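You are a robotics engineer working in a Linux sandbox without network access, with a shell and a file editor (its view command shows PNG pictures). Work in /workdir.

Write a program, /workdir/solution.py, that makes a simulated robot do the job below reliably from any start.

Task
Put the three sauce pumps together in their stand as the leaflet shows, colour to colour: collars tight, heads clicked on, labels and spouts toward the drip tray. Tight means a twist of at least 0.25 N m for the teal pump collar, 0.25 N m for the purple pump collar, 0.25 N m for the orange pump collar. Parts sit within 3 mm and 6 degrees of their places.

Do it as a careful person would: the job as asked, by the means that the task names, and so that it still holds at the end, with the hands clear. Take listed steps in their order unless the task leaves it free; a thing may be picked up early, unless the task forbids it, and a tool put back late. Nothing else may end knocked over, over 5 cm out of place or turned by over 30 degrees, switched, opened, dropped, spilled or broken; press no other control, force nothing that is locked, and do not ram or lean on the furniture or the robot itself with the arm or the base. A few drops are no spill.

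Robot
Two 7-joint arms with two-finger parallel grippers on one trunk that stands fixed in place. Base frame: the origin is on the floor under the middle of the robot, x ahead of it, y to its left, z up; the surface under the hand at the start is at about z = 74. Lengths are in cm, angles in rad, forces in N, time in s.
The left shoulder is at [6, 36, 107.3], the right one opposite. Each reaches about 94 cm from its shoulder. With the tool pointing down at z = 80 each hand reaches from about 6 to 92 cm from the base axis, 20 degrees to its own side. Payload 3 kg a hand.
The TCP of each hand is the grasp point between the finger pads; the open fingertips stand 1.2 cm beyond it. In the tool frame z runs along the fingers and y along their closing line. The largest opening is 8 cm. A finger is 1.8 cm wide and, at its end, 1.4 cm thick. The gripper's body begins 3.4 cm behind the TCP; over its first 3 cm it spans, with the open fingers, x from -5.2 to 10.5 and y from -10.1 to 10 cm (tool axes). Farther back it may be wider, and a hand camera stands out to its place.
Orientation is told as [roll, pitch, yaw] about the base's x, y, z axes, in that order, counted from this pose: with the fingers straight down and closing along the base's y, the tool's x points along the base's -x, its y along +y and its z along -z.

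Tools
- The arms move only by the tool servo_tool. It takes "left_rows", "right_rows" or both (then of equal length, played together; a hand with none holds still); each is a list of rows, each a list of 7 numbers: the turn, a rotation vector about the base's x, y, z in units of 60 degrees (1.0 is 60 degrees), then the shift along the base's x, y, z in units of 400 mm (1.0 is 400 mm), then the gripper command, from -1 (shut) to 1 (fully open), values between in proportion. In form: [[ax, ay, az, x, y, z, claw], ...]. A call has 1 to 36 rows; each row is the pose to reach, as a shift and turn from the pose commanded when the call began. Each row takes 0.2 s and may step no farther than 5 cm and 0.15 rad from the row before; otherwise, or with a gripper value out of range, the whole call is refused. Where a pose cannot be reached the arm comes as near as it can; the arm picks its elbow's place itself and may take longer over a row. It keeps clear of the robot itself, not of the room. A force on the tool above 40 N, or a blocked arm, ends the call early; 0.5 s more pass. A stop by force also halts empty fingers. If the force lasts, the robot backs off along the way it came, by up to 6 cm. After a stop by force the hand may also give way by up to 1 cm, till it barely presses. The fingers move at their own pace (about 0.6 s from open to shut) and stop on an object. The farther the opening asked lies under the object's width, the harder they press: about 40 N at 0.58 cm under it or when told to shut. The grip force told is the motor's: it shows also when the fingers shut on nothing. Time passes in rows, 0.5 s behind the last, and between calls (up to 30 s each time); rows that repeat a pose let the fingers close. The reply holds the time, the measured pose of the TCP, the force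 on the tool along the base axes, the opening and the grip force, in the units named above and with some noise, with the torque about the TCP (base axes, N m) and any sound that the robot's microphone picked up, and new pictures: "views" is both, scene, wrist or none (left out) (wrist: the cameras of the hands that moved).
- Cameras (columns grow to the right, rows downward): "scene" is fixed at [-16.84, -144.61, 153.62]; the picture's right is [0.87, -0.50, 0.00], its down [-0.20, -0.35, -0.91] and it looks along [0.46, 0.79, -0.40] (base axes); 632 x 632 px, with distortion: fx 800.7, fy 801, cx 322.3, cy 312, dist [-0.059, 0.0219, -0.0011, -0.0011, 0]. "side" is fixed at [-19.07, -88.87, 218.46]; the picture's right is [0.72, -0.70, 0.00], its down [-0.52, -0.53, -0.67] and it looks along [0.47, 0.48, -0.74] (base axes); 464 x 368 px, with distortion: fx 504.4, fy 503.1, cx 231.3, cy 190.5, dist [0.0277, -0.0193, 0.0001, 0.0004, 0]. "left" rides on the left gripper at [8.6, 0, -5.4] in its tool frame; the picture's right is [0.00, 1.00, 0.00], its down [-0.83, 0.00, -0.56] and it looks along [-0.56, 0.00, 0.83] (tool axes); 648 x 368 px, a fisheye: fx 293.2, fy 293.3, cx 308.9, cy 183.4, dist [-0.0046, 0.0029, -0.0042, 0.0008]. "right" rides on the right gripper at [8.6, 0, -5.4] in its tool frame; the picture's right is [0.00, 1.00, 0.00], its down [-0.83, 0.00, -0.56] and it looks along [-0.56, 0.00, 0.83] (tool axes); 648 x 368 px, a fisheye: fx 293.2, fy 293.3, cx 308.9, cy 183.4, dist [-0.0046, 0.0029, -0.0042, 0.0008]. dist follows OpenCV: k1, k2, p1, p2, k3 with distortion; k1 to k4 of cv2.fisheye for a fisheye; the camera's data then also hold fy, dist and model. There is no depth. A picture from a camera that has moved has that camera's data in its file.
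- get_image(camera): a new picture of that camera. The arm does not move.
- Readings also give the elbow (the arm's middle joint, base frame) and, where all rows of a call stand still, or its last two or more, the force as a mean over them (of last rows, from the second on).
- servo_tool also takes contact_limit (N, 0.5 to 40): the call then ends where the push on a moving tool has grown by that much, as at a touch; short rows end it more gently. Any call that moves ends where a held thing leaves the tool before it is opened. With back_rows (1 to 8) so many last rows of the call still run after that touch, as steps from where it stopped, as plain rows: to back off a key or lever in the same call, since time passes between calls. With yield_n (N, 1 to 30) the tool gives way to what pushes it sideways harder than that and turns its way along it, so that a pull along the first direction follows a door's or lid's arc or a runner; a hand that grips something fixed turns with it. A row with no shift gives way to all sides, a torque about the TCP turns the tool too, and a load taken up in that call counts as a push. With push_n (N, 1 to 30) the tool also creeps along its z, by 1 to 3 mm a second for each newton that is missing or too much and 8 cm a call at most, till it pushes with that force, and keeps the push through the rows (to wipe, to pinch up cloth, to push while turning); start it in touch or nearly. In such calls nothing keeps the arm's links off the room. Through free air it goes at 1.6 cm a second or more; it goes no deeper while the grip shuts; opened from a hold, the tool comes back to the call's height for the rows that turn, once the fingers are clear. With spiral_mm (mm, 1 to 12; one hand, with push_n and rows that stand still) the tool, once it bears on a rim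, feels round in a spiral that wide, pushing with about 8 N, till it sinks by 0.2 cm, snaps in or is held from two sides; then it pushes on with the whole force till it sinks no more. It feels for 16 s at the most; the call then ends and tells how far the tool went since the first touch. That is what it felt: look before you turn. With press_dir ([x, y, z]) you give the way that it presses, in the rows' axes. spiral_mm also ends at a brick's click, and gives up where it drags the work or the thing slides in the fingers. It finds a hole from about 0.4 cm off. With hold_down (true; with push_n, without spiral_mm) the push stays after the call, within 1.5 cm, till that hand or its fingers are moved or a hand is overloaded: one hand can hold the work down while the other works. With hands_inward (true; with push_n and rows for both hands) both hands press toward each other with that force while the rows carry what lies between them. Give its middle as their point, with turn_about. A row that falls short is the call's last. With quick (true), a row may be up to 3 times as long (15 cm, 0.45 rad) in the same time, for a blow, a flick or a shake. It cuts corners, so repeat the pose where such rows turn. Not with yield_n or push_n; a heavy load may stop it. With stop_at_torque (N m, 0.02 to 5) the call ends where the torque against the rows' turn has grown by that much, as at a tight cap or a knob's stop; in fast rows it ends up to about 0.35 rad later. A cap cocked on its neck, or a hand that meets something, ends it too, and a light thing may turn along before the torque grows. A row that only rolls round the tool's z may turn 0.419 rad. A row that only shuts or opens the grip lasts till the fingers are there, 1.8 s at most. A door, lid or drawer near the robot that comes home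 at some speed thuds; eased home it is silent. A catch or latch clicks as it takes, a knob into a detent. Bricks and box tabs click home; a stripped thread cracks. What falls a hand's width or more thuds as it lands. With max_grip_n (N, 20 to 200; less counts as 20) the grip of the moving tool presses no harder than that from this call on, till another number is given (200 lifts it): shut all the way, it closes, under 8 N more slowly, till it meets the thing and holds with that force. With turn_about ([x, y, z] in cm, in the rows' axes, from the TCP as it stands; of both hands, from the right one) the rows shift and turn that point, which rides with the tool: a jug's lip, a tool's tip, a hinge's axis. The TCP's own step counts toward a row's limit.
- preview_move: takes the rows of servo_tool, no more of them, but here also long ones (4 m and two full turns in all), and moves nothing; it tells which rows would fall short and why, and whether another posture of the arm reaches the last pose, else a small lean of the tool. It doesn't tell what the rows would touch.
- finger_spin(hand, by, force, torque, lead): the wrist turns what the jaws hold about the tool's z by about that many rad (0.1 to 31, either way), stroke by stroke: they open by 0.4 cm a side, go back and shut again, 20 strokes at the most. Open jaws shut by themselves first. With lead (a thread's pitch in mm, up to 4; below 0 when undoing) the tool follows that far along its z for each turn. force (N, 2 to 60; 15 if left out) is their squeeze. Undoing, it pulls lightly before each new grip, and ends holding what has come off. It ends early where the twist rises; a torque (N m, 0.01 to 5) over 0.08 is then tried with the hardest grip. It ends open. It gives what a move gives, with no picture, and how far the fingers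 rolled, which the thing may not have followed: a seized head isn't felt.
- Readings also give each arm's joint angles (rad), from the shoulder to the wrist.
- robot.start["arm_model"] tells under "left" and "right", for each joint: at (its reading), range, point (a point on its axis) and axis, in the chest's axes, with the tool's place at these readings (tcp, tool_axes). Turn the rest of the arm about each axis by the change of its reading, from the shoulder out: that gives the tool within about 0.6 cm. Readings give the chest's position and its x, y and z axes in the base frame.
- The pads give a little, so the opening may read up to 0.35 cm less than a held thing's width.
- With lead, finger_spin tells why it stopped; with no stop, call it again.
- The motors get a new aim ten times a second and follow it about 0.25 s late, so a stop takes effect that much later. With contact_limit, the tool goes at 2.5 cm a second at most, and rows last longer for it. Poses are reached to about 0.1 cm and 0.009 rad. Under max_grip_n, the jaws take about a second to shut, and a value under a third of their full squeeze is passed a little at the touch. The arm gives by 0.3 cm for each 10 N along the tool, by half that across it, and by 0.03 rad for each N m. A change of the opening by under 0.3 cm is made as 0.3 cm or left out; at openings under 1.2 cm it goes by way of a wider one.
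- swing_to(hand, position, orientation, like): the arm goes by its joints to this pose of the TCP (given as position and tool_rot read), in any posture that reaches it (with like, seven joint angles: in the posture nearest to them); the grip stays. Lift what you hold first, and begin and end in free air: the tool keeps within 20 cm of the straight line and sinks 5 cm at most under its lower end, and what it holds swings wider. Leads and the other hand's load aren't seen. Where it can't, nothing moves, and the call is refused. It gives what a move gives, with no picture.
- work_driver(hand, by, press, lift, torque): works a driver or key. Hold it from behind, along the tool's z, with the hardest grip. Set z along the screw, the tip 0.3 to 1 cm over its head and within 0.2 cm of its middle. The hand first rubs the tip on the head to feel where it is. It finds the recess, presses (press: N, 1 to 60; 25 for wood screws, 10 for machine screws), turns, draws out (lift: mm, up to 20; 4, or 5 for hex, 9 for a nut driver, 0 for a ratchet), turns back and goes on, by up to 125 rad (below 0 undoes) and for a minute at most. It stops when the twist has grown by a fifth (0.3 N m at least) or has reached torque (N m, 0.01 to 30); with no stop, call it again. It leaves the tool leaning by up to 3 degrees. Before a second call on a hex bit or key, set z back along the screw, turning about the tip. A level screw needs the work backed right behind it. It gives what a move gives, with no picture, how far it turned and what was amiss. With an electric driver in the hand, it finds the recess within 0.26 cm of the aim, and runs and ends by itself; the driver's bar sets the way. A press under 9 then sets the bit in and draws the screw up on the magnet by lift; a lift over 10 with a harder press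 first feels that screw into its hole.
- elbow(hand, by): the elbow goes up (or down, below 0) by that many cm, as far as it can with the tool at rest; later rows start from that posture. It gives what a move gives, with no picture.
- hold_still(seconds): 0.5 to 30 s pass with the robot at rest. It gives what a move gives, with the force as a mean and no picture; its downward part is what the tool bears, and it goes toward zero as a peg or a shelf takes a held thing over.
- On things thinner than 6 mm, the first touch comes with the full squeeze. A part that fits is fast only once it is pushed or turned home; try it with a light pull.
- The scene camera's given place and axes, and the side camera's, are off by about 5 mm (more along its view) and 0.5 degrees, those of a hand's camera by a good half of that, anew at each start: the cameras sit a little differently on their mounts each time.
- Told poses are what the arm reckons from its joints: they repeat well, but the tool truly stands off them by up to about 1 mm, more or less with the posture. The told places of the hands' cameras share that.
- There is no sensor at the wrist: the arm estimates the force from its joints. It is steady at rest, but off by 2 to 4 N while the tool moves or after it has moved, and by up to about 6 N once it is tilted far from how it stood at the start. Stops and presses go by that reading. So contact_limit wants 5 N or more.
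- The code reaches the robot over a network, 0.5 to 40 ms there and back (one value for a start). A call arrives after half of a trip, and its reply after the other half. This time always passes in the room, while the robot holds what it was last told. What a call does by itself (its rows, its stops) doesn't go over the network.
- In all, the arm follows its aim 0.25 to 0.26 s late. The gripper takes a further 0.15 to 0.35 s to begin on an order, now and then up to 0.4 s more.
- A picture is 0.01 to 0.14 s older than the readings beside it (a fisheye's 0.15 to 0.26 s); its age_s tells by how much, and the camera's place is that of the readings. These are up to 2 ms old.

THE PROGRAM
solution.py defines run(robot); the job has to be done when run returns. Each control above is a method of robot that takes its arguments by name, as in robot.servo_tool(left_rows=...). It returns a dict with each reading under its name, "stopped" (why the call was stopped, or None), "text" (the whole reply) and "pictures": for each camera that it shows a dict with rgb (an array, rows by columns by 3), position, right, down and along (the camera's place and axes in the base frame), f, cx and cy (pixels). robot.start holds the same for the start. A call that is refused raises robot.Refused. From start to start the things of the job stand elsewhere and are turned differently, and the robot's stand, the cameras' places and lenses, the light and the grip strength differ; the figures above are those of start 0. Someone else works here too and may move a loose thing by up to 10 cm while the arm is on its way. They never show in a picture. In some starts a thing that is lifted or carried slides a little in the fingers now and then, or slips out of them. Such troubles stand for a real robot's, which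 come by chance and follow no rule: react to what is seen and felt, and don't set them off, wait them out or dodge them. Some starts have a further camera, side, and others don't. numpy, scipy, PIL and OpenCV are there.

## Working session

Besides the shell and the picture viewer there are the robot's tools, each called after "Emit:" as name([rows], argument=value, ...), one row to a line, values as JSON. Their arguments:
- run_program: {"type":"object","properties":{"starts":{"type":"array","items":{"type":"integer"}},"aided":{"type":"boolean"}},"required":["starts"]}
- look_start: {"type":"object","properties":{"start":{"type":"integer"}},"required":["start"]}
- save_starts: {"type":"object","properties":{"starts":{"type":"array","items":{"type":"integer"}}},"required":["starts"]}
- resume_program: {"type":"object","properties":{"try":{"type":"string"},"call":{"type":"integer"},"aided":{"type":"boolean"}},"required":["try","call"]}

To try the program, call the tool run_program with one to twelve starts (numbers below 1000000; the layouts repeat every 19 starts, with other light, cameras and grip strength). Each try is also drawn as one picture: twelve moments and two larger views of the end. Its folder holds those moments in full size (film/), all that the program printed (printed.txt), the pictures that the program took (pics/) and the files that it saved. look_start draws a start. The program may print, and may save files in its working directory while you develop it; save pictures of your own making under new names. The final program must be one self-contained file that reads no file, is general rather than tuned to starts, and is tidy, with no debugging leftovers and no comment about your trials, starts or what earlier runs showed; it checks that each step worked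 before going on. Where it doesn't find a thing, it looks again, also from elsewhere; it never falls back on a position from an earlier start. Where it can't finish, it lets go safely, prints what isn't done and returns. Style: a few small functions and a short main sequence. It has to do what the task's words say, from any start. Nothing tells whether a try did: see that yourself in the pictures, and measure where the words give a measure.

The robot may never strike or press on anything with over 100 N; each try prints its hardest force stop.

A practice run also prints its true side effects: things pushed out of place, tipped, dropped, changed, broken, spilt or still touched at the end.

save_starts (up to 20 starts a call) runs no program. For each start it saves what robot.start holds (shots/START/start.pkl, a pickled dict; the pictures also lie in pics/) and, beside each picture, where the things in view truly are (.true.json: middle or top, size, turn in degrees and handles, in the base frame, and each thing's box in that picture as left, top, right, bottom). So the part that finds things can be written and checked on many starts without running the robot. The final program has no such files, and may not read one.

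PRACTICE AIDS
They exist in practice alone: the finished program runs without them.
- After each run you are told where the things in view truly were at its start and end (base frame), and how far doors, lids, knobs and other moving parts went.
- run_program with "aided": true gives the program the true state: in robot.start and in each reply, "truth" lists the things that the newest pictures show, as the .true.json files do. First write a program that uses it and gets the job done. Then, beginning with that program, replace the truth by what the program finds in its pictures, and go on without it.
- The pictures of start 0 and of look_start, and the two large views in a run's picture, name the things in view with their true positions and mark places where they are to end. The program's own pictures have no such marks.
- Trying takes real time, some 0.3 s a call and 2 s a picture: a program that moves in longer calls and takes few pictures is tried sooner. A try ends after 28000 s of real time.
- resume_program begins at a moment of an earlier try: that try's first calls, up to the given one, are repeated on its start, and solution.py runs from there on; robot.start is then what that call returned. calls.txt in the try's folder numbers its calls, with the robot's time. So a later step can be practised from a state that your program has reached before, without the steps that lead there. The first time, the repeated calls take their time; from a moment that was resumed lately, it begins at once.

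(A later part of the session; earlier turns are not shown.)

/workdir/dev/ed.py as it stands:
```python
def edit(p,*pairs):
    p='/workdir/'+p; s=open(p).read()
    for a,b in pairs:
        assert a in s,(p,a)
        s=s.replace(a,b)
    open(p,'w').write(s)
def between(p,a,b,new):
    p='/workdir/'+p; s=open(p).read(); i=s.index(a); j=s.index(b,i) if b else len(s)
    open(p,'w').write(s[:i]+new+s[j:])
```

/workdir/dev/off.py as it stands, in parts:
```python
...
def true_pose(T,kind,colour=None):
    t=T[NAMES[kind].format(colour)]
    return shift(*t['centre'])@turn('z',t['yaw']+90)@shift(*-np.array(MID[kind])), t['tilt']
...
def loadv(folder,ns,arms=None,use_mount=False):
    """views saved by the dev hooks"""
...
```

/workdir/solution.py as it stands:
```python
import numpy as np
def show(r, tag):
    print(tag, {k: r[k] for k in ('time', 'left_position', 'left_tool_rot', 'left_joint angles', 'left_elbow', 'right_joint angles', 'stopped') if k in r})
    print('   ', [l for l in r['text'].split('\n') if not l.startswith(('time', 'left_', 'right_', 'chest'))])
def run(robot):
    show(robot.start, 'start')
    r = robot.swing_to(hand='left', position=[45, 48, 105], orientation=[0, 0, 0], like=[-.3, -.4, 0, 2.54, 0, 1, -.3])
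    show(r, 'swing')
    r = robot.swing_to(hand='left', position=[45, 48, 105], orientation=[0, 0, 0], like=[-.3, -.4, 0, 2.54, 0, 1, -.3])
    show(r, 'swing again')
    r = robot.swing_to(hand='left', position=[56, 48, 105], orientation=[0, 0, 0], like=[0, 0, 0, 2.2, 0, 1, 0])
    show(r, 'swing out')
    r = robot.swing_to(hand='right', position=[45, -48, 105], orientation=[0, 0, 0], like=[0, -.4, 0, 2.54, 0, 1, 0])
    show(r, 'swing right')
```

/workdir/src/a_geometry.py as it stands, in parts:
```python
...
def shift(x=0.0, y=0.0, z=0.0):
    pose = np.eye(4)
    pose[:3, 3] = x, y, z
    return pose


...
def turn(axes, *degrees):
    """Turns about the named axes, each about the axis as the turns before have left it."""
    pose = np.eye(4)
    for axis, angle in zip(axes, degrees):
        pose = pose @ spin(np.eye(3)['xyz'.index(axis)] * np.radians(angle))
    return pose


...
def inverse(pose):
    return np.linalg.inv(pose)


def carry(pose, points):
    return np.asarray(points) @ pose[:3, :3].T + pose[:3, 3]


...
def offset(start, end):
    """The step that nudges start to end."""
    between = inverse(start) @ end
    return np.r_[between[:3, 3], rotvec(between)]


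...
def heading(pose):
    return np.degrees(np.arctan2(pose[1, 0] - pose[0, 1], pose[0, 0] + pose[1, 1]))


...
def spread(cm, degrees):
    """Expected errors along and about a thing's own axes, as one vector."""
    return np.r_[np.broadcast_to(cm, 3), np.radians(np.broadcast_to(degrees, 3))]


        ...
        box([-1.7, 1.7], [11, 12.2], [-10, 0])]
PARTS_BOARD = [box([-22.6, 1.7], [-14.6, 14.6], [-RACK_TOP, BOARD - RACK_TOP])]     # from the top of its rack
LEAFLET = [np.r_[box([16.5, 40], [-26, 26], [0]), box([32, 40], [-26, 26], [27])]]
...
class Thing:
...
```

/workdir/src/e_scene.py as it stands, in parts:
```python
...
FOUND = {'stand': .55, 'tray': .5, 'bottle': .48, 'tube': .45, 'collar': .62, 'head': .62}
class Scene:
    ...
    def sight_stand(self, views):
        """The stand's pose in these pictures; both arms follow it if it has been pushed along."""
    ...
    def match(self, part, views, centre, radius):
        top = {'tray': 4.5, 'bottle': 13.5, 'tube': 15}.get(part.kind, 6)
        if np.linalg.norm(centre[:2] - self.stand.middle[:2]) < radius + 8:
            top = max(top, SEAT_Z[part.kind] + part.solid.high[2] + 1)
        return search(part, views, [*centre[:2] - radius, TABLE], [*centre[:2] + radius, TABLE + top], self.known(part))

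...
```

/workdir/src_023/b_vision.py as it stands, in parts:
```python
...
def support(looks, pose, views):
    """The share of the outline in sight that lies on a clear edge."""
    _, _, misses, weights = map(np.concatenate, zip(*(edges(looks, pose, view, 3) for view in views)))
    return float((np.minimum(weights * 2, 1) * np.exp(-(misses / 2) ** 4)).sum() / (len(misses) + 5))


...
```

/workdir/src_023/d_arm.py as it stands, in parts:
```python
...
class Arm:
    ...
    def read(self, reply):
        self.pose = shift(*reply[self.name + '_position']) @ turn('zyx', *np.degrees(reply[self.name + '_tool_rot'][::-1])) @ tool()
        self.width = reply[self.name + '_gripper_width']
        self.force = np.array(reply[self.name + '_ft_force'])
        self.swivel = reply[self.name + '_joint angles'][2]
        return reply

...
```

View /workdir/tmp/a.png

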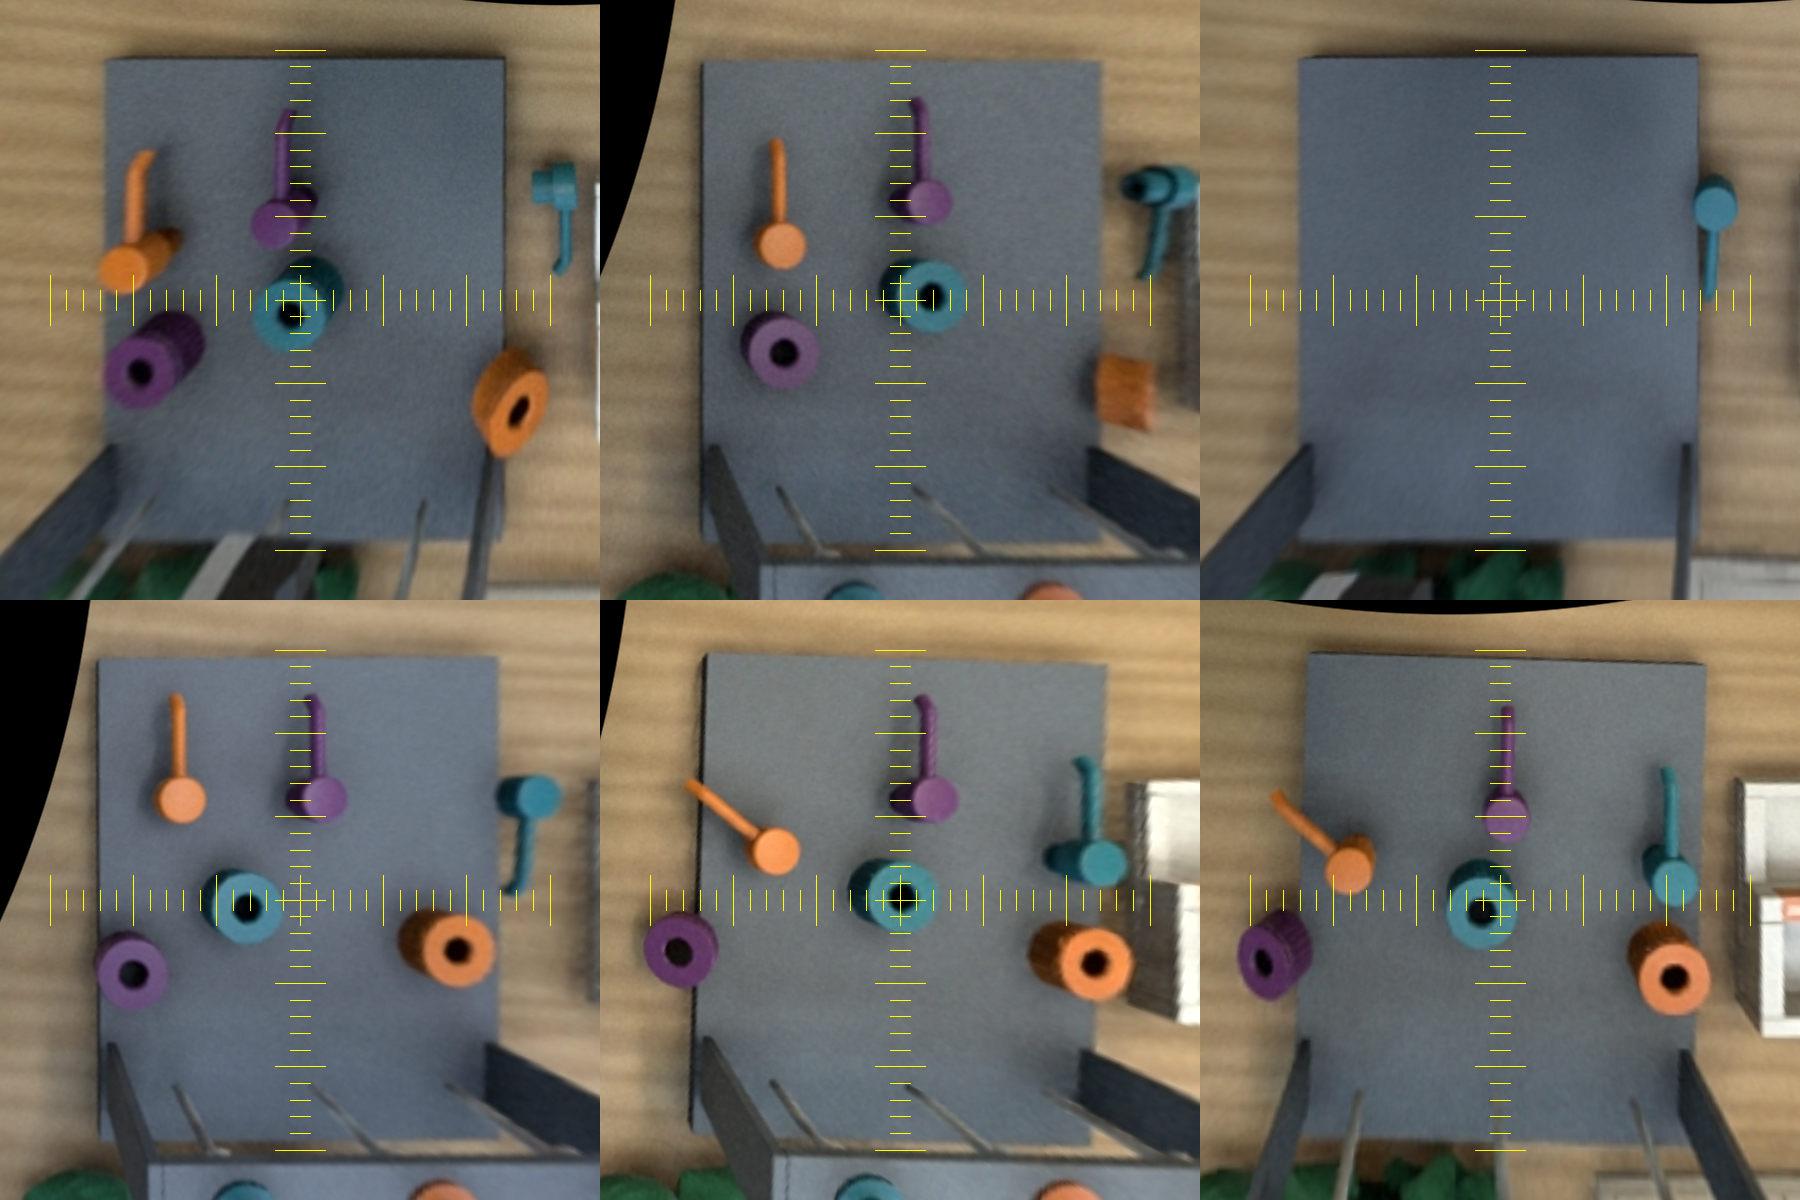

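```bash
cd /workdir; export OMP_NUM_THREADS=1 OPENBLAS_NUM_THREADS=1; sed -i 's/box(\[-22.6, 1.7\], \[-14.6, 14.6\]/box([-25.1, 4], [-12.1, 12.1]/' src/a_geometry.py; grep -n PARTS_BOARD src/a_geometry.py; (timeout 570 python dev/plantest.py '[6,9,1,3,2,4]' > tmp/pt_a.txt 2>&1 &) ; cat > tmp/t8.py <<'E'
exec(open('/workdir/dev/off.py').read()); import re
def sight(was,views):
    looks=Thing('stand').looks()
    near, far = (fit(looks, was, views, spread([cm, cm, .02], [.03, .03, 1.5 * cm]), reaches) for cm, reaches in ((.15, (5, 3, 2, 2)), (.5, (12, 8, 5, 3, 2, 2))))
    s=[support(looks, near, views),support(looks, far, views)]
    return (s[0],near,'n') if s[0]>s[1]-.05 else (s[1],far,'f')
rng=np.random.default_rng(0)
for run in ('023_start131','023_start132','023_start115','023_start127','023_start130'):
    L=open(f'/workdir/runs/{run}/log.txt').read()
    sets=[[int(n)] for n in re.findall(r'v(\d+)    stand ',L)][:14]+[[int(n)-2,int(n)-1,int(n)] for n in sorted(set(re.findall(r'v(\d+) inspect',L)),key=int)[:2]]
    for ns in sets:
        V,_=loadv('/workdir/runs/'+run,ns,use_mount=True)
        if 'pump stand' not in V[-1].T: continue
        true=true_pose(V[-1].T,'stand')[0]; o=[]
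        for d in (0,.3,.6):
            a=rng.uniform(0,6.28); was=true@shift(d*np.cos(a),d*np.sin(a))@turn('z',rng.choice([-1,1])*d*2)
            s,p,k=sight(was,V); o.append(f'{k} {s:.2f} {(p-true)[:2,3]} {heading(p)-heading(true):5.1f}')
        print(run[9:],ns[-1],len(ns),' | '.join(o),flush=True)
E
python tmp/t8.py; cat tmp/pt_a.txt
```

```text
154:PARTS_BOARD = [box([-25.1, 4], [-12.1, 12.1], [-RACK_TOP, BOARD - RACK_TOP])]     # from the top of its rack
185:    stand=STAND, rack=RACK, board=PARTS_BOARD, leaflet=LEAFLET, tray=TRAY, bottle=BOTTLE, tube=BOSS + [STEM] + DIP,
131 30 1 n 0.75 [-0.04  0.04]   0.1 | f 0.75 [-0.03  0.04]   0.1 | f 0.59 [0.23 0.08]  -0.6
131 34 1 n 0.75 [-0.01 -0.02]   0.0 | n 0.73 [ 0.01 -0.03]   0.4 | f 0.74 [-0.   -0.02]   0.2
131 38 1 n 0.72 [ 0.04 -0.02]   0.0 | n 0.70 [ 0.07 -0.03]   0.4 | f 0.72 [ 0.04 -0.03]   0.2
131 42 1 n 0.70 [ 0.07 -0.01]   0.1 | f 0.71 [ 0.07 -0.01]   0.2 | n 0.48 [-0.81 -0.06]   1.1
131 46 1 n 0.82 [-0.04  0.09]   0.0 | n 0.81 [0.01 0.11]  -0.4 | f 0.82 [-0.04  0.1 ]  -0.1
131 50 1 n 0.75 [-0.06  0.06]   0.0 | n 0.74 [-0.05  0.  ]   0.5 | f 0.75 [-0.07  0.09]  -0.2
131 54 1 n 0.71 [-0.04  0.08]   0.0 | f 0.70 [0.   0.08]   0.4 | f 0.55 [ 0.08 -1.08]   1.0
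131 62 1 n 0.72 [-0.09  0.08]   0.0 | n 0.71 [-0.12  0.04]   0.5 | f 0.72 [-0.11  0.09]   0.3
131 66 1 n 0.67 [-0.08  0.07]   0.0 | n 0.66 [-0.04  0.01]   0.5 | f 0.68 [-0.08  0.09]   0.2
131 82 1 n 0.62 [0.02 0.  ]   0.1 | n 0.62 [-0.02 -0.05]   0.6 | f 0.48 [-0.06  0.07]  -1.1
131 83 1 n 0.64 [ 0.01 -0.02]   0.1 | f 0.64 [ 0.   -0.03]   0.1 | f 0.62 [ 0.01 -0.01]  -0.1
131 84 1 n 0.61 [0.03 0.  ]   0.1 | n 0.61 [0.03 0.03]   0.5 | f 0.62 [ 0.03 -0.02]   0.5
131 93 1 n 0.63 [-0. -0.]   0.1 | f 0.63 [-0. -0.]   0.0 | f 0.62 [-0.01 -0.04]   0.6
131 94 1 n 0.61 [-0.01  0.02]   0.1 | n 0.61 [-0.03  0.02]   0.5 | f 0.58 [0.   0.04]  -0.2
131 70 3 n 0.61 [ 0.06 -0.03]   0.2 | n 0.58 [ 0.04 -0.05]  -0.3 | f 0.62 [ 0.06 -0.04]   0.5
131 152 3 n 0.70 [0.03 0.02]   0.2 | n 0.71 [0.05 0.02]   0.5 | n 0.70 [ 0.08 -0.02]   0.9
132 23 1 n 0.78 [-0.08 -0.01]   0.0 | n 0.78 [-0.06 -0.04]   0.4 | f 0.78 [-0.07 -0.02]   0.1
132 27 1 n 0.80 [-0.18 -0.02]   0.1 | n 0.80 [-0.19 -0.01]  -0.3 | f 0.79 [-0.19 -0.02]  -0.0
132 31 1 n 0.58 [-0.06  0.03]  -0.1 | f 0.58 [-0.07  0.03]  -0.2 | f 0.57 [-0.09  0.05]  -0.5
132 35 1 n 0.71 [-0.12 -0.  ]  -0.1 | n 0.70 [-0.1  -0.01]  -0.4 | f 0.71 [-0.12 -0.  ]  -0.2
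132 39 1 n 0.78 [-0.05 -0.09]  -0.1 | f 0.78 [-0.05 -0.09]  -0.3 | n 0.73 [ 0.06 -0.13]  -1.1
132 43 1 n 0.80 [-0.11 -0.05]  -0.1 | f 0.80 [-0.13 -0.05]  -0.3 | f 0.80 [-0.11 -0.07]  -0.1
132 47 1 n 0.74 [-0.08 -0.08]  -0.0 | f 0.74 [-0.16 -0.07]  -0.6 | f 0.73 [-0.2  -0.08]  -0.9
132 51 1 n 0.77 [-0.08 -0.05]  -0.1 | f 0.77 [-0.09 -0.05]  -0.2 | f 0.77 [-0.07 -0.04]  -0.5
132 55 1 n 0.61 [-0.09 -0.06]  -0.1 | f 0.61 [-0.1  -0.07]  -0.2 | f 0.60 [-0.09 -0.08]  -0.0
132 59 1 n 0.65 [-0.11 -0.04]  -0.0 | n 0.65 [-0.17 -0.07]  -0.5 | f 0.56 [ 0.01 -0.12]   0.9
132 66 1 n 0.70 [-0.03 -0.07]  -0.2 | f 0.71 [-0.05 -0.07]  -0.4 | f 0.72 [-0.07 -0.06]  -0.7
132 73 1 n 0.73 [-0.1  -0.01]  -0.2 | f 0.74 [-0.11 -0.01]  -0.3 | f 0.74 [-0.12  0.01]  -0.6
132 80 1 n 0.67 [-0.12  0.01]  -0.1 | n 0.67 [-0.09  0.03]  -0.5 | f 0.68 [-0.13  0.02]  -0.0
132 70 3 n 0.69 [-0.06 -0.08]  -0.2 | n 0.68 [-0.04 -0.09]  -0.5 | n 0.65 [-0.14 -0.06]   0.8
132 77 3 n 0.66 [-0.1 -0. ]  -0.2 | n 0.65 [-0.11 -0.04]   0.3 | f 0.62 [-0.03 -0.03]   0.3
115 27 1 n 0.78 [-0.04 -0.18]  -0.1 | n 0.78 [-0.05 -0.16]  -0.4 | f 0.78 [-0.03 -0.19]   0.0
115 35 1 n 0.74 [ 0.02 -0.15]  -0.1 | n 0.73 [ 0.02 -0.16]   0.1 | f 0.74 [ 0.02 -0.16]  -0.1
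115 39 1 n 0.61 [-0.05 -0.08]  -0.1 | n 0.60 [-0.06 -0.06]  -0.5 | f 0.61 [-0.07 -0.07]  -0.4
115 43 1 n 0.75 [-0.04 -0.13]  -0.1 | n 0.75 [-0.05 -0.14]  -0.3 | n 0.41 [ 0.71 -0.16]   1.1
115 47 1 n 0.88 [-0.   -0.07]  -0.0 | n 0.87 [ 0.03 -0.06]  -0.4 | f 0.88 [-0.   -0.07]  -0.2
115 51 1 n 0.81 [-0.02 -0.09]  -0.0 | n 0.79 [ 0.02 -0.14]   0.5 | f 0.80 [-0.01 -0.1 ]   0.2
115 55 1 n 0.79 [-0.04 -0.1 ]   0.0 | n 0.78 [-0.03 -0.12]  -0.5 | f 0.43 [0.03 1.37]   1.0
115 59 1 n 0.78 [-0.03 -0.08]   0.0 | n 0.77 [-0.01 -0.05]  -0.4 | f 0.78 [-0.02 -0.08]  -0.1
115 77 1 n 0.37 [ 0.   -0.04]   0.0 | n 0.36 [ 0.04 -0.1 ]   0.4 | f 0.40 [ 0.   -0.91]   0.2
115 84 1 n 0.69 [-0.02 -0.07]  -0.0 | n 0.69 [-0.05 -0.03]  -0.5 | f 0.69 [-0.1  -0.07]  -0.6
115 85 1 n 0.69 [-0.01 -0.09]  -0.0 | n 0.65 [ 0.02 -0.06]   0.5 | f 0.60 [-0.88 -0.11]   0.9
115 92 1 n 0.73 [ 0.   -0.08]  -0.1 | n 0.71 [-0.05 -0.08]  -0.5 | n 0.63 [-0.25 -0.06]  -1.2
115 96 1 n 0.66 [-0.05 -0.08]  -0.2 | n 0.66 [-0.08 -0.09]  -0.6 | n 0.63 [-0.06 -0.13]  -1.0
115 100 1 n 0.69 [-0.08 -0.15]  -0.0 | n 0.67 [-0.09 -0.13]   0.3 | f 0.68 [-0.08 -0.16]  -0.2
115 104 3 n 0.77 [-0.04 -0.19]  -0.2 | n 0.76 [-0.05 -0.2 ]   0.2 | n 0.57 [ 0.79 -0.21]   0.8
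115 107 3 n 0.73 [-0.06 -0.17]  -0.2 | n 0.71 [-0.08 -0.18]  -0.5 | f 0.53 [ 0.77 -0.19]  -0.1
127 31 1 n 0.79 [ 0.1  -0.05]  -0.2 | n 0.78 [ 0.08 -0.04]  -0.6 | f 0.79 [ 0.08 -0.02]  -0.6
127 39 1 n 0.72 [0.12 0.02]  -0.3 | n 0.74 [0.14 0.03]  -0.6 | f 0.73 [0.13 0.03]  -0.4
127 43 1 n 0.53 [0.14 0.02]  -0.2 | n 0.56 [0.11 0.06]  -0.6 | f 0.56 [0.1  0.06]  -0.8
127 47 1 n 0.48 [ 0.11 -0.  ]  -0.1 | n 0.50 [0.05 0.03]  -0.6 | f 0.35 [-0.04 -1.27]  -1.1
127 51 1 n 0.80 [-0.01 -0.06]  -0.2 | f 0.80 [-0.   -0.06]  -0.4 | f 0.80 [-0.01 -0.07]  -0.4
127 55 1 n 0.76 [ 0.02 -0.08]  -0.2 | f 0.76 [-0.   -0.08]  -0.5 | f 0.76 [ 0.01 -0.1 ]  -0.3
127 59 1 n 0.70 [ 0.02 -0.07]  -0.1 | n 0.70 [-0.03 -0.02]  -0.6 | f 0.54 [ 0.14 -1.34]   0.8
127 63 1 n 0.76 [-0.02 -0.08]  -0.2 | f 0.76 [-0.01 -0.08]  -0.4 | n 0.75 [-0.02 -0.1 ]  -0.9
127 70 1 n 0.73 [-0.01 -0.06]  -0.2 | n 0.75 [-0.03 -0.08]  -0.6 | n 0.72 [-0.09  0.05]  -1.1
127 77 1 n 0.66 [ 0.01 -0.04]  -0.1 | f 0.67 [-0.01 -0.05]  -0.2 | f 0.70 [-0.11 -0.04]  -1.1
127 84 1 n 0.70 [ 0.03 -0.04]  -0.2 | n 0.73 [-0.02 -0.05]  -0.7 | f 0.72 [-0.   -0.04]  -0.5
127 88 1 n 0.66 [-0.02 -0.03]  -0.2 | f 0.67 [-0.01 -0.03]  -0.4 | f 0.63 [-0.05 -0.03]  -0.0
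127 92 1 n 0.69 [-0.08 -0.07]  -0.1 | f 0.71 [-0.09 -0.06]  -0.3 | n 0.48 [ 0.6  -0.04]  -1.1
127 96 3 n 0.71 [ 0.02 -0.02]  -0.4 | f 0.72 [ 0.03 -0.01]  -1.0 | n 0.72 [ 0.01 -0.04]  -1.1
130 35 1 n 0.79 [ 0.01 -0.01]   0.1 | n 0.78 [ 0. -0.]  -0.2 | f 0.56 [0.28 0.05]  -0.9
130 43 1 n 0.79 [ 0.   -0.03]   0.1 | n 0.79 [-0.03 -0.06]   0.5 | f 0.79 [ 0.01 -0.03]  -0.1
130 47 1 n 0.66 [-0.   -0.04]   0.1 | n 0.66 [ 0.   -0.08]   0.4 | f 0.66 [-0.   -0.05]   0.1
130 51 1 n 0.73 [ 0.11 -0.08]   0.4 | f 0.77 [ 0.09 -0.07]   0.8 | f 0.76 [ 0.09 -0.07]   0.8
130 55 1 n 0.80 [ 0.05 -0.03]   0.1 | n 0.76 [ 0.03 -0.  ]  -0.3 | f 0.80 [ 0.04 -0.03]   0.4
130 59 1 n 0.78 [ 0.06 -0.  ]   0.1 | n 0.76 [ 0.09 -0.06]   0.5 | f 0.78 [ 0.08 -0.03]   0.5
130 63 1 n 0.71 [ 0.07 -0.04]  -0.0 | n 0.68 [ 0.12 -0.14]   0.5 | f 0.70 [ 0.22 -0.1 ]   1.0
130 67 1 n 0.78 [ 0.02 -0.  ]   0.2 | n 0.77 [ 0.02 -0.01]   0.5 | n 0.74 [-0.04  0.01]   0.9
130 74 1 n 0.65 [ 0.04 -0.01]   0.1 | n 0.62 [ 0.04 -0.12]   0.5 | f 0.65 [ 0.04 -0.02]   0.2
130 81 1 n 0.66 [ 0.04 -0.09]  -0.0 | f 0.66 [ 0.07 -0.1 ]   0.3 | f 0.65 [ 0.12 -0.1 ]   0.6
130 91 1 n 0.71 [-0.02 -0.05]   0.0 | n 0.69 [-0.02 -0.05]   0.4 | f 0.70 [-0.01 -0.05]   0.2
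130 95 1 n 0.72 [-0.03 -0.07]   0.1 | n 0.70 [-0.02 -0.03]  -0.4 | f 0.73 [-0.03 -0.08]   0.0
130 102 1 n 0.65 [ 0.08 -0.07]   0.0 | n 0.60 [ 0.1  -0.07]  -0.4 | f 0.64 [ 0.07 -0.07]  -0.2
130 99 3 n 0.71 [-0.05 -0.06]  -0.0 | n 0.70 [-0.05 -0.06]  -0.3 | n 0.68 [-0.06 -0.09]  -0.8
130 106 3 n 0.77 [-0.07 -0.05]  -0.0 | n 0.76 [-0.08 -0.05]  -0.3 | n 0.75 [-0.09 -0.06]  -0.6
```

```bash
cd /workdir; export OMP_NUM_THREADS=1 OPENBLAS_NUM_THREADS=1; cat > tmp/t8.py <<'E'
exec(open('/workdir/dev/off.py').read()); import re
def sight(was,views):
    looks=Thing('stand').looks()
    steps = (0, -.6, .6) if len(views) > 1 else (0,)
    fits = [fit(looks, was @ shift(x, y), views, spread([.2, .2, .02], [.03, .03, .2 if len(views)==1 else 1.5]), (5, 3, 2, 2)) for x in steps for y in steps]
    return (*max(((support(looks, pose, views), pose) for pose in fits), key=first),'')
rng=np.random.default_rng(0)
for run in ['023_start%d'%s for s in (131,132,115,127,130,123,124,125,126,128,129,117)]:
    L=open(f'/workdir/runs/{run}/log.txt').read()
    sets=[[int(n)-2,int(n)-1,int(n)] for n in sorted(set(re.findall(r'v(\d+) inspect',L)),key=int)[:2]]
    for ns in sets:
        V,_=loadv('/workdir/runs/'+run,ns,use_mount=True)
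        if 'pump stand' not in V[-1].T: continue
        true=true_pose(V[-1].T,'stand')[0]; o=[]; t0=time.time()
        for d in (0,.5,1):
            a=rng.uniform(0,6.28); was=true@shift(d*np.cos(a),d*np.sin(a))@turn('z',rng.choice([-1,1])*d*2)
            s,p,k=sight(was,V); o.append(f'{k} {s:.2f} {(p-true)[:2,3]} {heading(p)-heading(true):5.1f}')
        print(run[9:],ns[-1],len(ns),' | '.join(o),round(time.time()-t0),flush=True)
E
python tmp/t8.py; cat tmp/pt_a.txt
```

```text
131 70 3  0.62 [ 0.06 -0.04]   0.4 |  0.62 [ 0.06 -0.07]   0.4 |  0.39 [1.16 0.  ]   0.3 1
131 152 3  0.70 [0.05 0.04]   0.4 |  0.70 [ 0.04 -0.  ]   0.5 |  0.70 [0.03 0.02]   0.4 1
132 70 3  0.69 [-0.06 -0.09]  -0.4 |  0.69 [-0.06 -0.1 ]  -0.4 |  0.69 [-0.06 -0.1 ]  -0.3 1
132 77 3  0.67 [-0.11  0.  ]  -0.4 |  0.67 [-0.1   0.03]  -0.5 |  0.67 [-0.12  0.02]  -0.4 1
115 104 3  0.77 [-0.05 -0.19]  -0.3 |  0.77 [-0.05 -0.19]  -0.3 |  0.77 [-0.04 -0.19]  -0.3 1
115 107 3  0.72 [-0.07 -0.18]  -0.5 |  0.72 [-0.05 -0.17]  -0.3 |  0.55 [ 0.86 -0.19]  -0.6 1
127 96 3  0.72 [ 0.02 -0.01]  -1.1 |  0.73 [ 0.05 -0.02]  -1.0 |  0.73 [ 0.03 -0.02]  -1.0 1
130 99 3  0.71 [-0.07 -0.06]  -0.0 |  0.71 [-0.06 -0.06]  -0.0 |  0.71 [-0.05 -0.05]   0.0 1
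130 106 3  0.77 [-0.07 -0.04]  -0.0 |  0.77 [-0.07 -0.04]   0.0 |  0.77 [-0.07 -0.05]   0.0 1
123 77 3  0.66 [-0.09 -0.09]  -0.0 |  0.66 [-0.09 -0.07]   0.0 |  0.67 [-0.08 -0.06]  -0.1 1
123 105 3  0.74 [-0.09 -0.03]   0.0 |  0.74 [-0.11 -0.05]   0.0 |  0.74 [-0.09 -0.04]  -0.0 1
124 68 3  0.83 [-0.02 -0.03]   0.1 |  0.83 [-0.02 -0.04]   0.2 |  0.83 [-0.01 -0.03]   0.2 1
124 109 3  0.71 [-0.1   0.05]   0.1 |  0.71 [-0.09  0.06]   0.1 |  0.71 [-0.09  0.06]   0.2 1
125 46 3  0.85 [-0.09 -0.07]  -0.8 |  0.85 [-0.08 -0.08]  -0.8 |  0.85 [-0.08 -0.08]  -0.9 1
125 138 3  0.75 [-0.05 -0.13]  -0.6 |  0.75 [-0.06 -0.12]  -0.6 |  0.75 [-0.06 -0.12]  -0.5 1
126 89 3  0.79 [0.01 0.04]  -0.2 |  0.79 [0.01 0.04]  -0.2 |  0.79 [0.02 0.05]  -0.2 1
128 78 3  0.68 [-0.  0.]  -0.1 |  0.68 [-0.   -0.02]  -0.0 |  0.68 [-0.02 -0.02]   0.0 1
128 85 3  0.68 [-0.04  0.01]  -0.1 |  0.67 [-0.02  0.  ]  -0.1 |  0.67 [-0.04 -0.04]  -0.1 1
129 81 3  0.69 [-0.05 -0.  ]  -0.1 |  0.69 [-0.05  0.  ]  -0.1 |  0.69 [-0.03  0.03]  -0.2 1
129 92 3  0.74 [ 0.01 -0.03]  -0.1 |  0.74 [ 0.02 -0.03]  -0.2 |  0.74 [ 0.02 -0.03]  -0.2 1
117 79 3  0.80 [ 0.08 -0.07]   0.1 |  0.80 [ 0.08 -0.07]   0.1 |  0.80 [ 0.08 -0.07]   0.1 1
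117 141 3  0.67 [ 0.13 -0.14]   0.1 |  0.67 [ 0.1  -0.13]   0.1 |  0.67 [ 0.11 -0.17]   0.2 1
```

```bash
cd /workdir; export OMP_NUM_THREADS=1 OPENBLAS_NUM_THREADS=1; python - <<'E'
exec(open('dev/ed.py').read())
between('src/e_scene.py','    def sight_stand(self, views):','    def match(self, part,','''    def sight_stand(self, views):
        """The stand's pose in these pictures; both arms follow it if it has been pushed along."""
        was, looks = views[-1].arm.stand, self.stand.looks()
        steps, degrees = ((0, -.6, .6), 1.5) if len(views) > 1 else ((0,), .2)
        poses = [fit(looks, was @ shift(x, y), views, spread([.2, .2, .02], [.03, .03, degrees]), (5, 3, 2, 2))
                 for x in steps for y in steps]
        score, pose = max(((support(looks, pose, views), pose) for pose in poses), key=first)
        pose = shift(*pose[:2, 3], TABLE) @ turn('z', heading(pose))
        log('   stand', round(score, 2), err(self.stand, pose))
        if score > FOUND['stand'] and abs(carry(pose, STAND[0]) - carry(was, STAND[0])).max() > .2:
            log('   drift', offset(was, pose))
            for arm in self.arms:
                self.stand.pose = arm.stand = pose @ inverse(was) @ arm.stand
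        return pose

''')
E
sed -n '/def sight_stand/,/def scan/p' src/e_scene.py; sleep 100; cat tmp/pt_a.txt
```

```text
    def sight_stand(self, views):
        """The stand's pose in these pictures; both arms follow it if it has been pushed along."""
        was, looks = views[-1].arm.stand, self.stand.looks()
        steps, degrees = ((0, -.6, .6), 1.5) if len(views) > 1 else ((0,), .2)
        poses = [fit(looks, was @ shift(x, y), views, spread([.2, .2, .02], [.03, .03, degrees]), (5, 3, 2, 2))
                 for x in steps for y in steps]
        score, pose = max(((support(looks, pose, views), pose) for pose in poses), key=first)
        pose = shift(*pose[:2, 3], TABLE) @ turn('z', heading(pose))
        log('   stand', round(score, 2), err(self.stand, pose))
        if score > FOUND['stand'] and abs(carry(pose, STAND[0]) - carry(was, STAND[0])).max() > .2:
            log('   drift', offset(was, pose))
            for arm in self.arms:
                self.stand.pose = arm.stand = pose @ inverse(was) @ arm.stand
        return pose

    def match(self, part, views, centre, radius):
        top = {'tray': 4.5, 'bottle': 13.5, 'tube': 15}.get(part.kind, 6)
        if np.linalg.norm(centre[:2] - self.stand.middle[:2]) < radius + 8:
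            top = max(top, SEAT_Z[part.kind] + part.solid.high[2] + 1)
        return search(part, views, [*centre[:2] - radius, TABLE], [*centre[:2] + radius, TABLE + top], self.known(part))

    def scan(self, parts, centre, radius):
6 early | coo stage r4.3(99/38>60/0) | boo l5.7(98/45>0/45) | het stage r3.3(92/9>105/0) | het r7.0(105/11>-15/79) 47s
9  36s
1 early | coo stage r3.7(100/30>60/0) 44s
```

```bash
cd /workdir; ls dev; cat build.sh; cat dev/stress.py; cat tmp/pt_a.txt; grep -l "def run" dev/*.py
```

```text
ba.py
base.py
brief.sh
cases.py
drops.py
dropset.py
ed.py
ex1.py
ex2.py
ex3.py
ex4.py
ex5.py
ex6.py
ex7.py
ex8.py
ex9.py
falltest.py
geo.py
hooks.py
inhand.py
m1.py
m2.py
m3.py
meas.py
mkposes.py
moves.py
movetest.py
off.py
plantest.py
posture.py
racktest.py
racktest2.py
st1.py
stress.py
t1.py
t10.py
t11.py
t12.py
t13.py
t2.py
t20.py
t21.py
t22.py
t23.py
t24.py
t25.py
t3.py
t4.py
t5.py
t6.py
t7.py
t8.py
t9.py
#!/bin/bash
# usage: build.sh [extra files...]  -> solution.py
cd /workdir; cat src/[a-z]_*.py "$@" > solution.py; python -c "import ast;ast.parse(open('solution.py').read())" && wc -l solution.py


_servo = Arm.servo
_run = run
DROPS = []
def _servo2(self, poses, **options):
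    load = self.load
    if load and not options and len(poses) > 9 and load.part in DROPS:
        DROPS.remove(load.part)
        k = int(DEV['rng'].integers(3, min(len(poses) - 5, 12)))
        _servo(self, poses[:k])
        self.load, self.opening = None, load.grasp.opening + .5
        _servo(self, poses[k:k + 5])
        log('INJECTED DROP', load.part, self.pose[:3, 3])
        self.load, self.opening = load, 0
        return _servo(self, (poses[k + 5:] + poses[-1:] * 8)[-36:] if len(poses) - k + 3 <= 36 else poses[k + 5:])
    return _servo(self, poses, **options)
Arm.servo = _servo2
_scene_init = Scene.__init__
def _scene_init2(self, robot):
    _scene_init(self, robot)
    DEV['rng'] = rng = np.random.default_rng(int(abs(robot.start['left_position'][1]) * 100))
    for kind in ('bottle', 'tube', 'collar', 'head'):
        DROPS.append(self.every(kind)[rng.integers(3)])
Scene.__init__ = _scene_init2
_take = take
def take(scene, arm, part, grasp):
    _take(scene, arm, part, grasp)
    if part.kind == 'tube' and part not in DROPS and not DEV.get('swung') and not part.toppled:
        DEV['swung'] = True; a = DEV['rng'].choice([-11, 11])
        arm.load.hold = shift(z=.45) @ turn('y', a) @ shift(z=-.45) @ arm.load.hold
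        log('INJECTED SWING', a)
6 early | coo stage r4.3(99/38>60/0) | boo l5.7(98/45>0/45) | het stage r3.3(92/9>105/0) | het r7.0(105/11>-15/79) 47s
9  36s
1 early | coo stage r3.7(100/30>60/0) 44s
dev/drops.py
dev/ex1.py
dev/ex2.py
dev/ex3.py
dev/ex4.py
dev/ex5.py
dev/ex6.py
dev/ex7.py
dev/ex8.py
dev/ex9.py
dev/posture.py
```

```bash
cd /workdir && cat tmp/pt_a.txt | tail -30; ls src; wc -l src/*.py; ps aux | grep python | head
```

```text
6 early | coo stage r4.3(99/38>60/0) | boo l5.7(98/45>0/45) | het stage r3.3(92/9>105/0) | het r7.0(105/11>-15/79) 47s
9  36s
1 early | coo stage r3.7(100/30>60/0) 44s
3 early | coo stage r4.1(104/26>60/12) | early | het stage r6.8(-30/22>77/22) | boo l5.4(90/45>0/45) 40s
a_geometry.py
b_vision.py
c_search.py
d_arm.py
e_scene.py
f_plan.py
g_steps.py
  221 src/a_geometry.py
  194 src/b_vision.py
  167 src/c_search.py
  165 src/d_arm.py
  189 src/e_scene.py
  158 src/f_plan.py
  322 src/g_steps.py
 1416 total
agent     7656  0.0  0.0   7696  3232 ?        S    02:42   0:00 timeout 570 python dev/plantest.py [6,9,1,3,2,4]
agent     7736  0.0  0.0   4320  2668 ?        S    02:45   0:00 grep python
```

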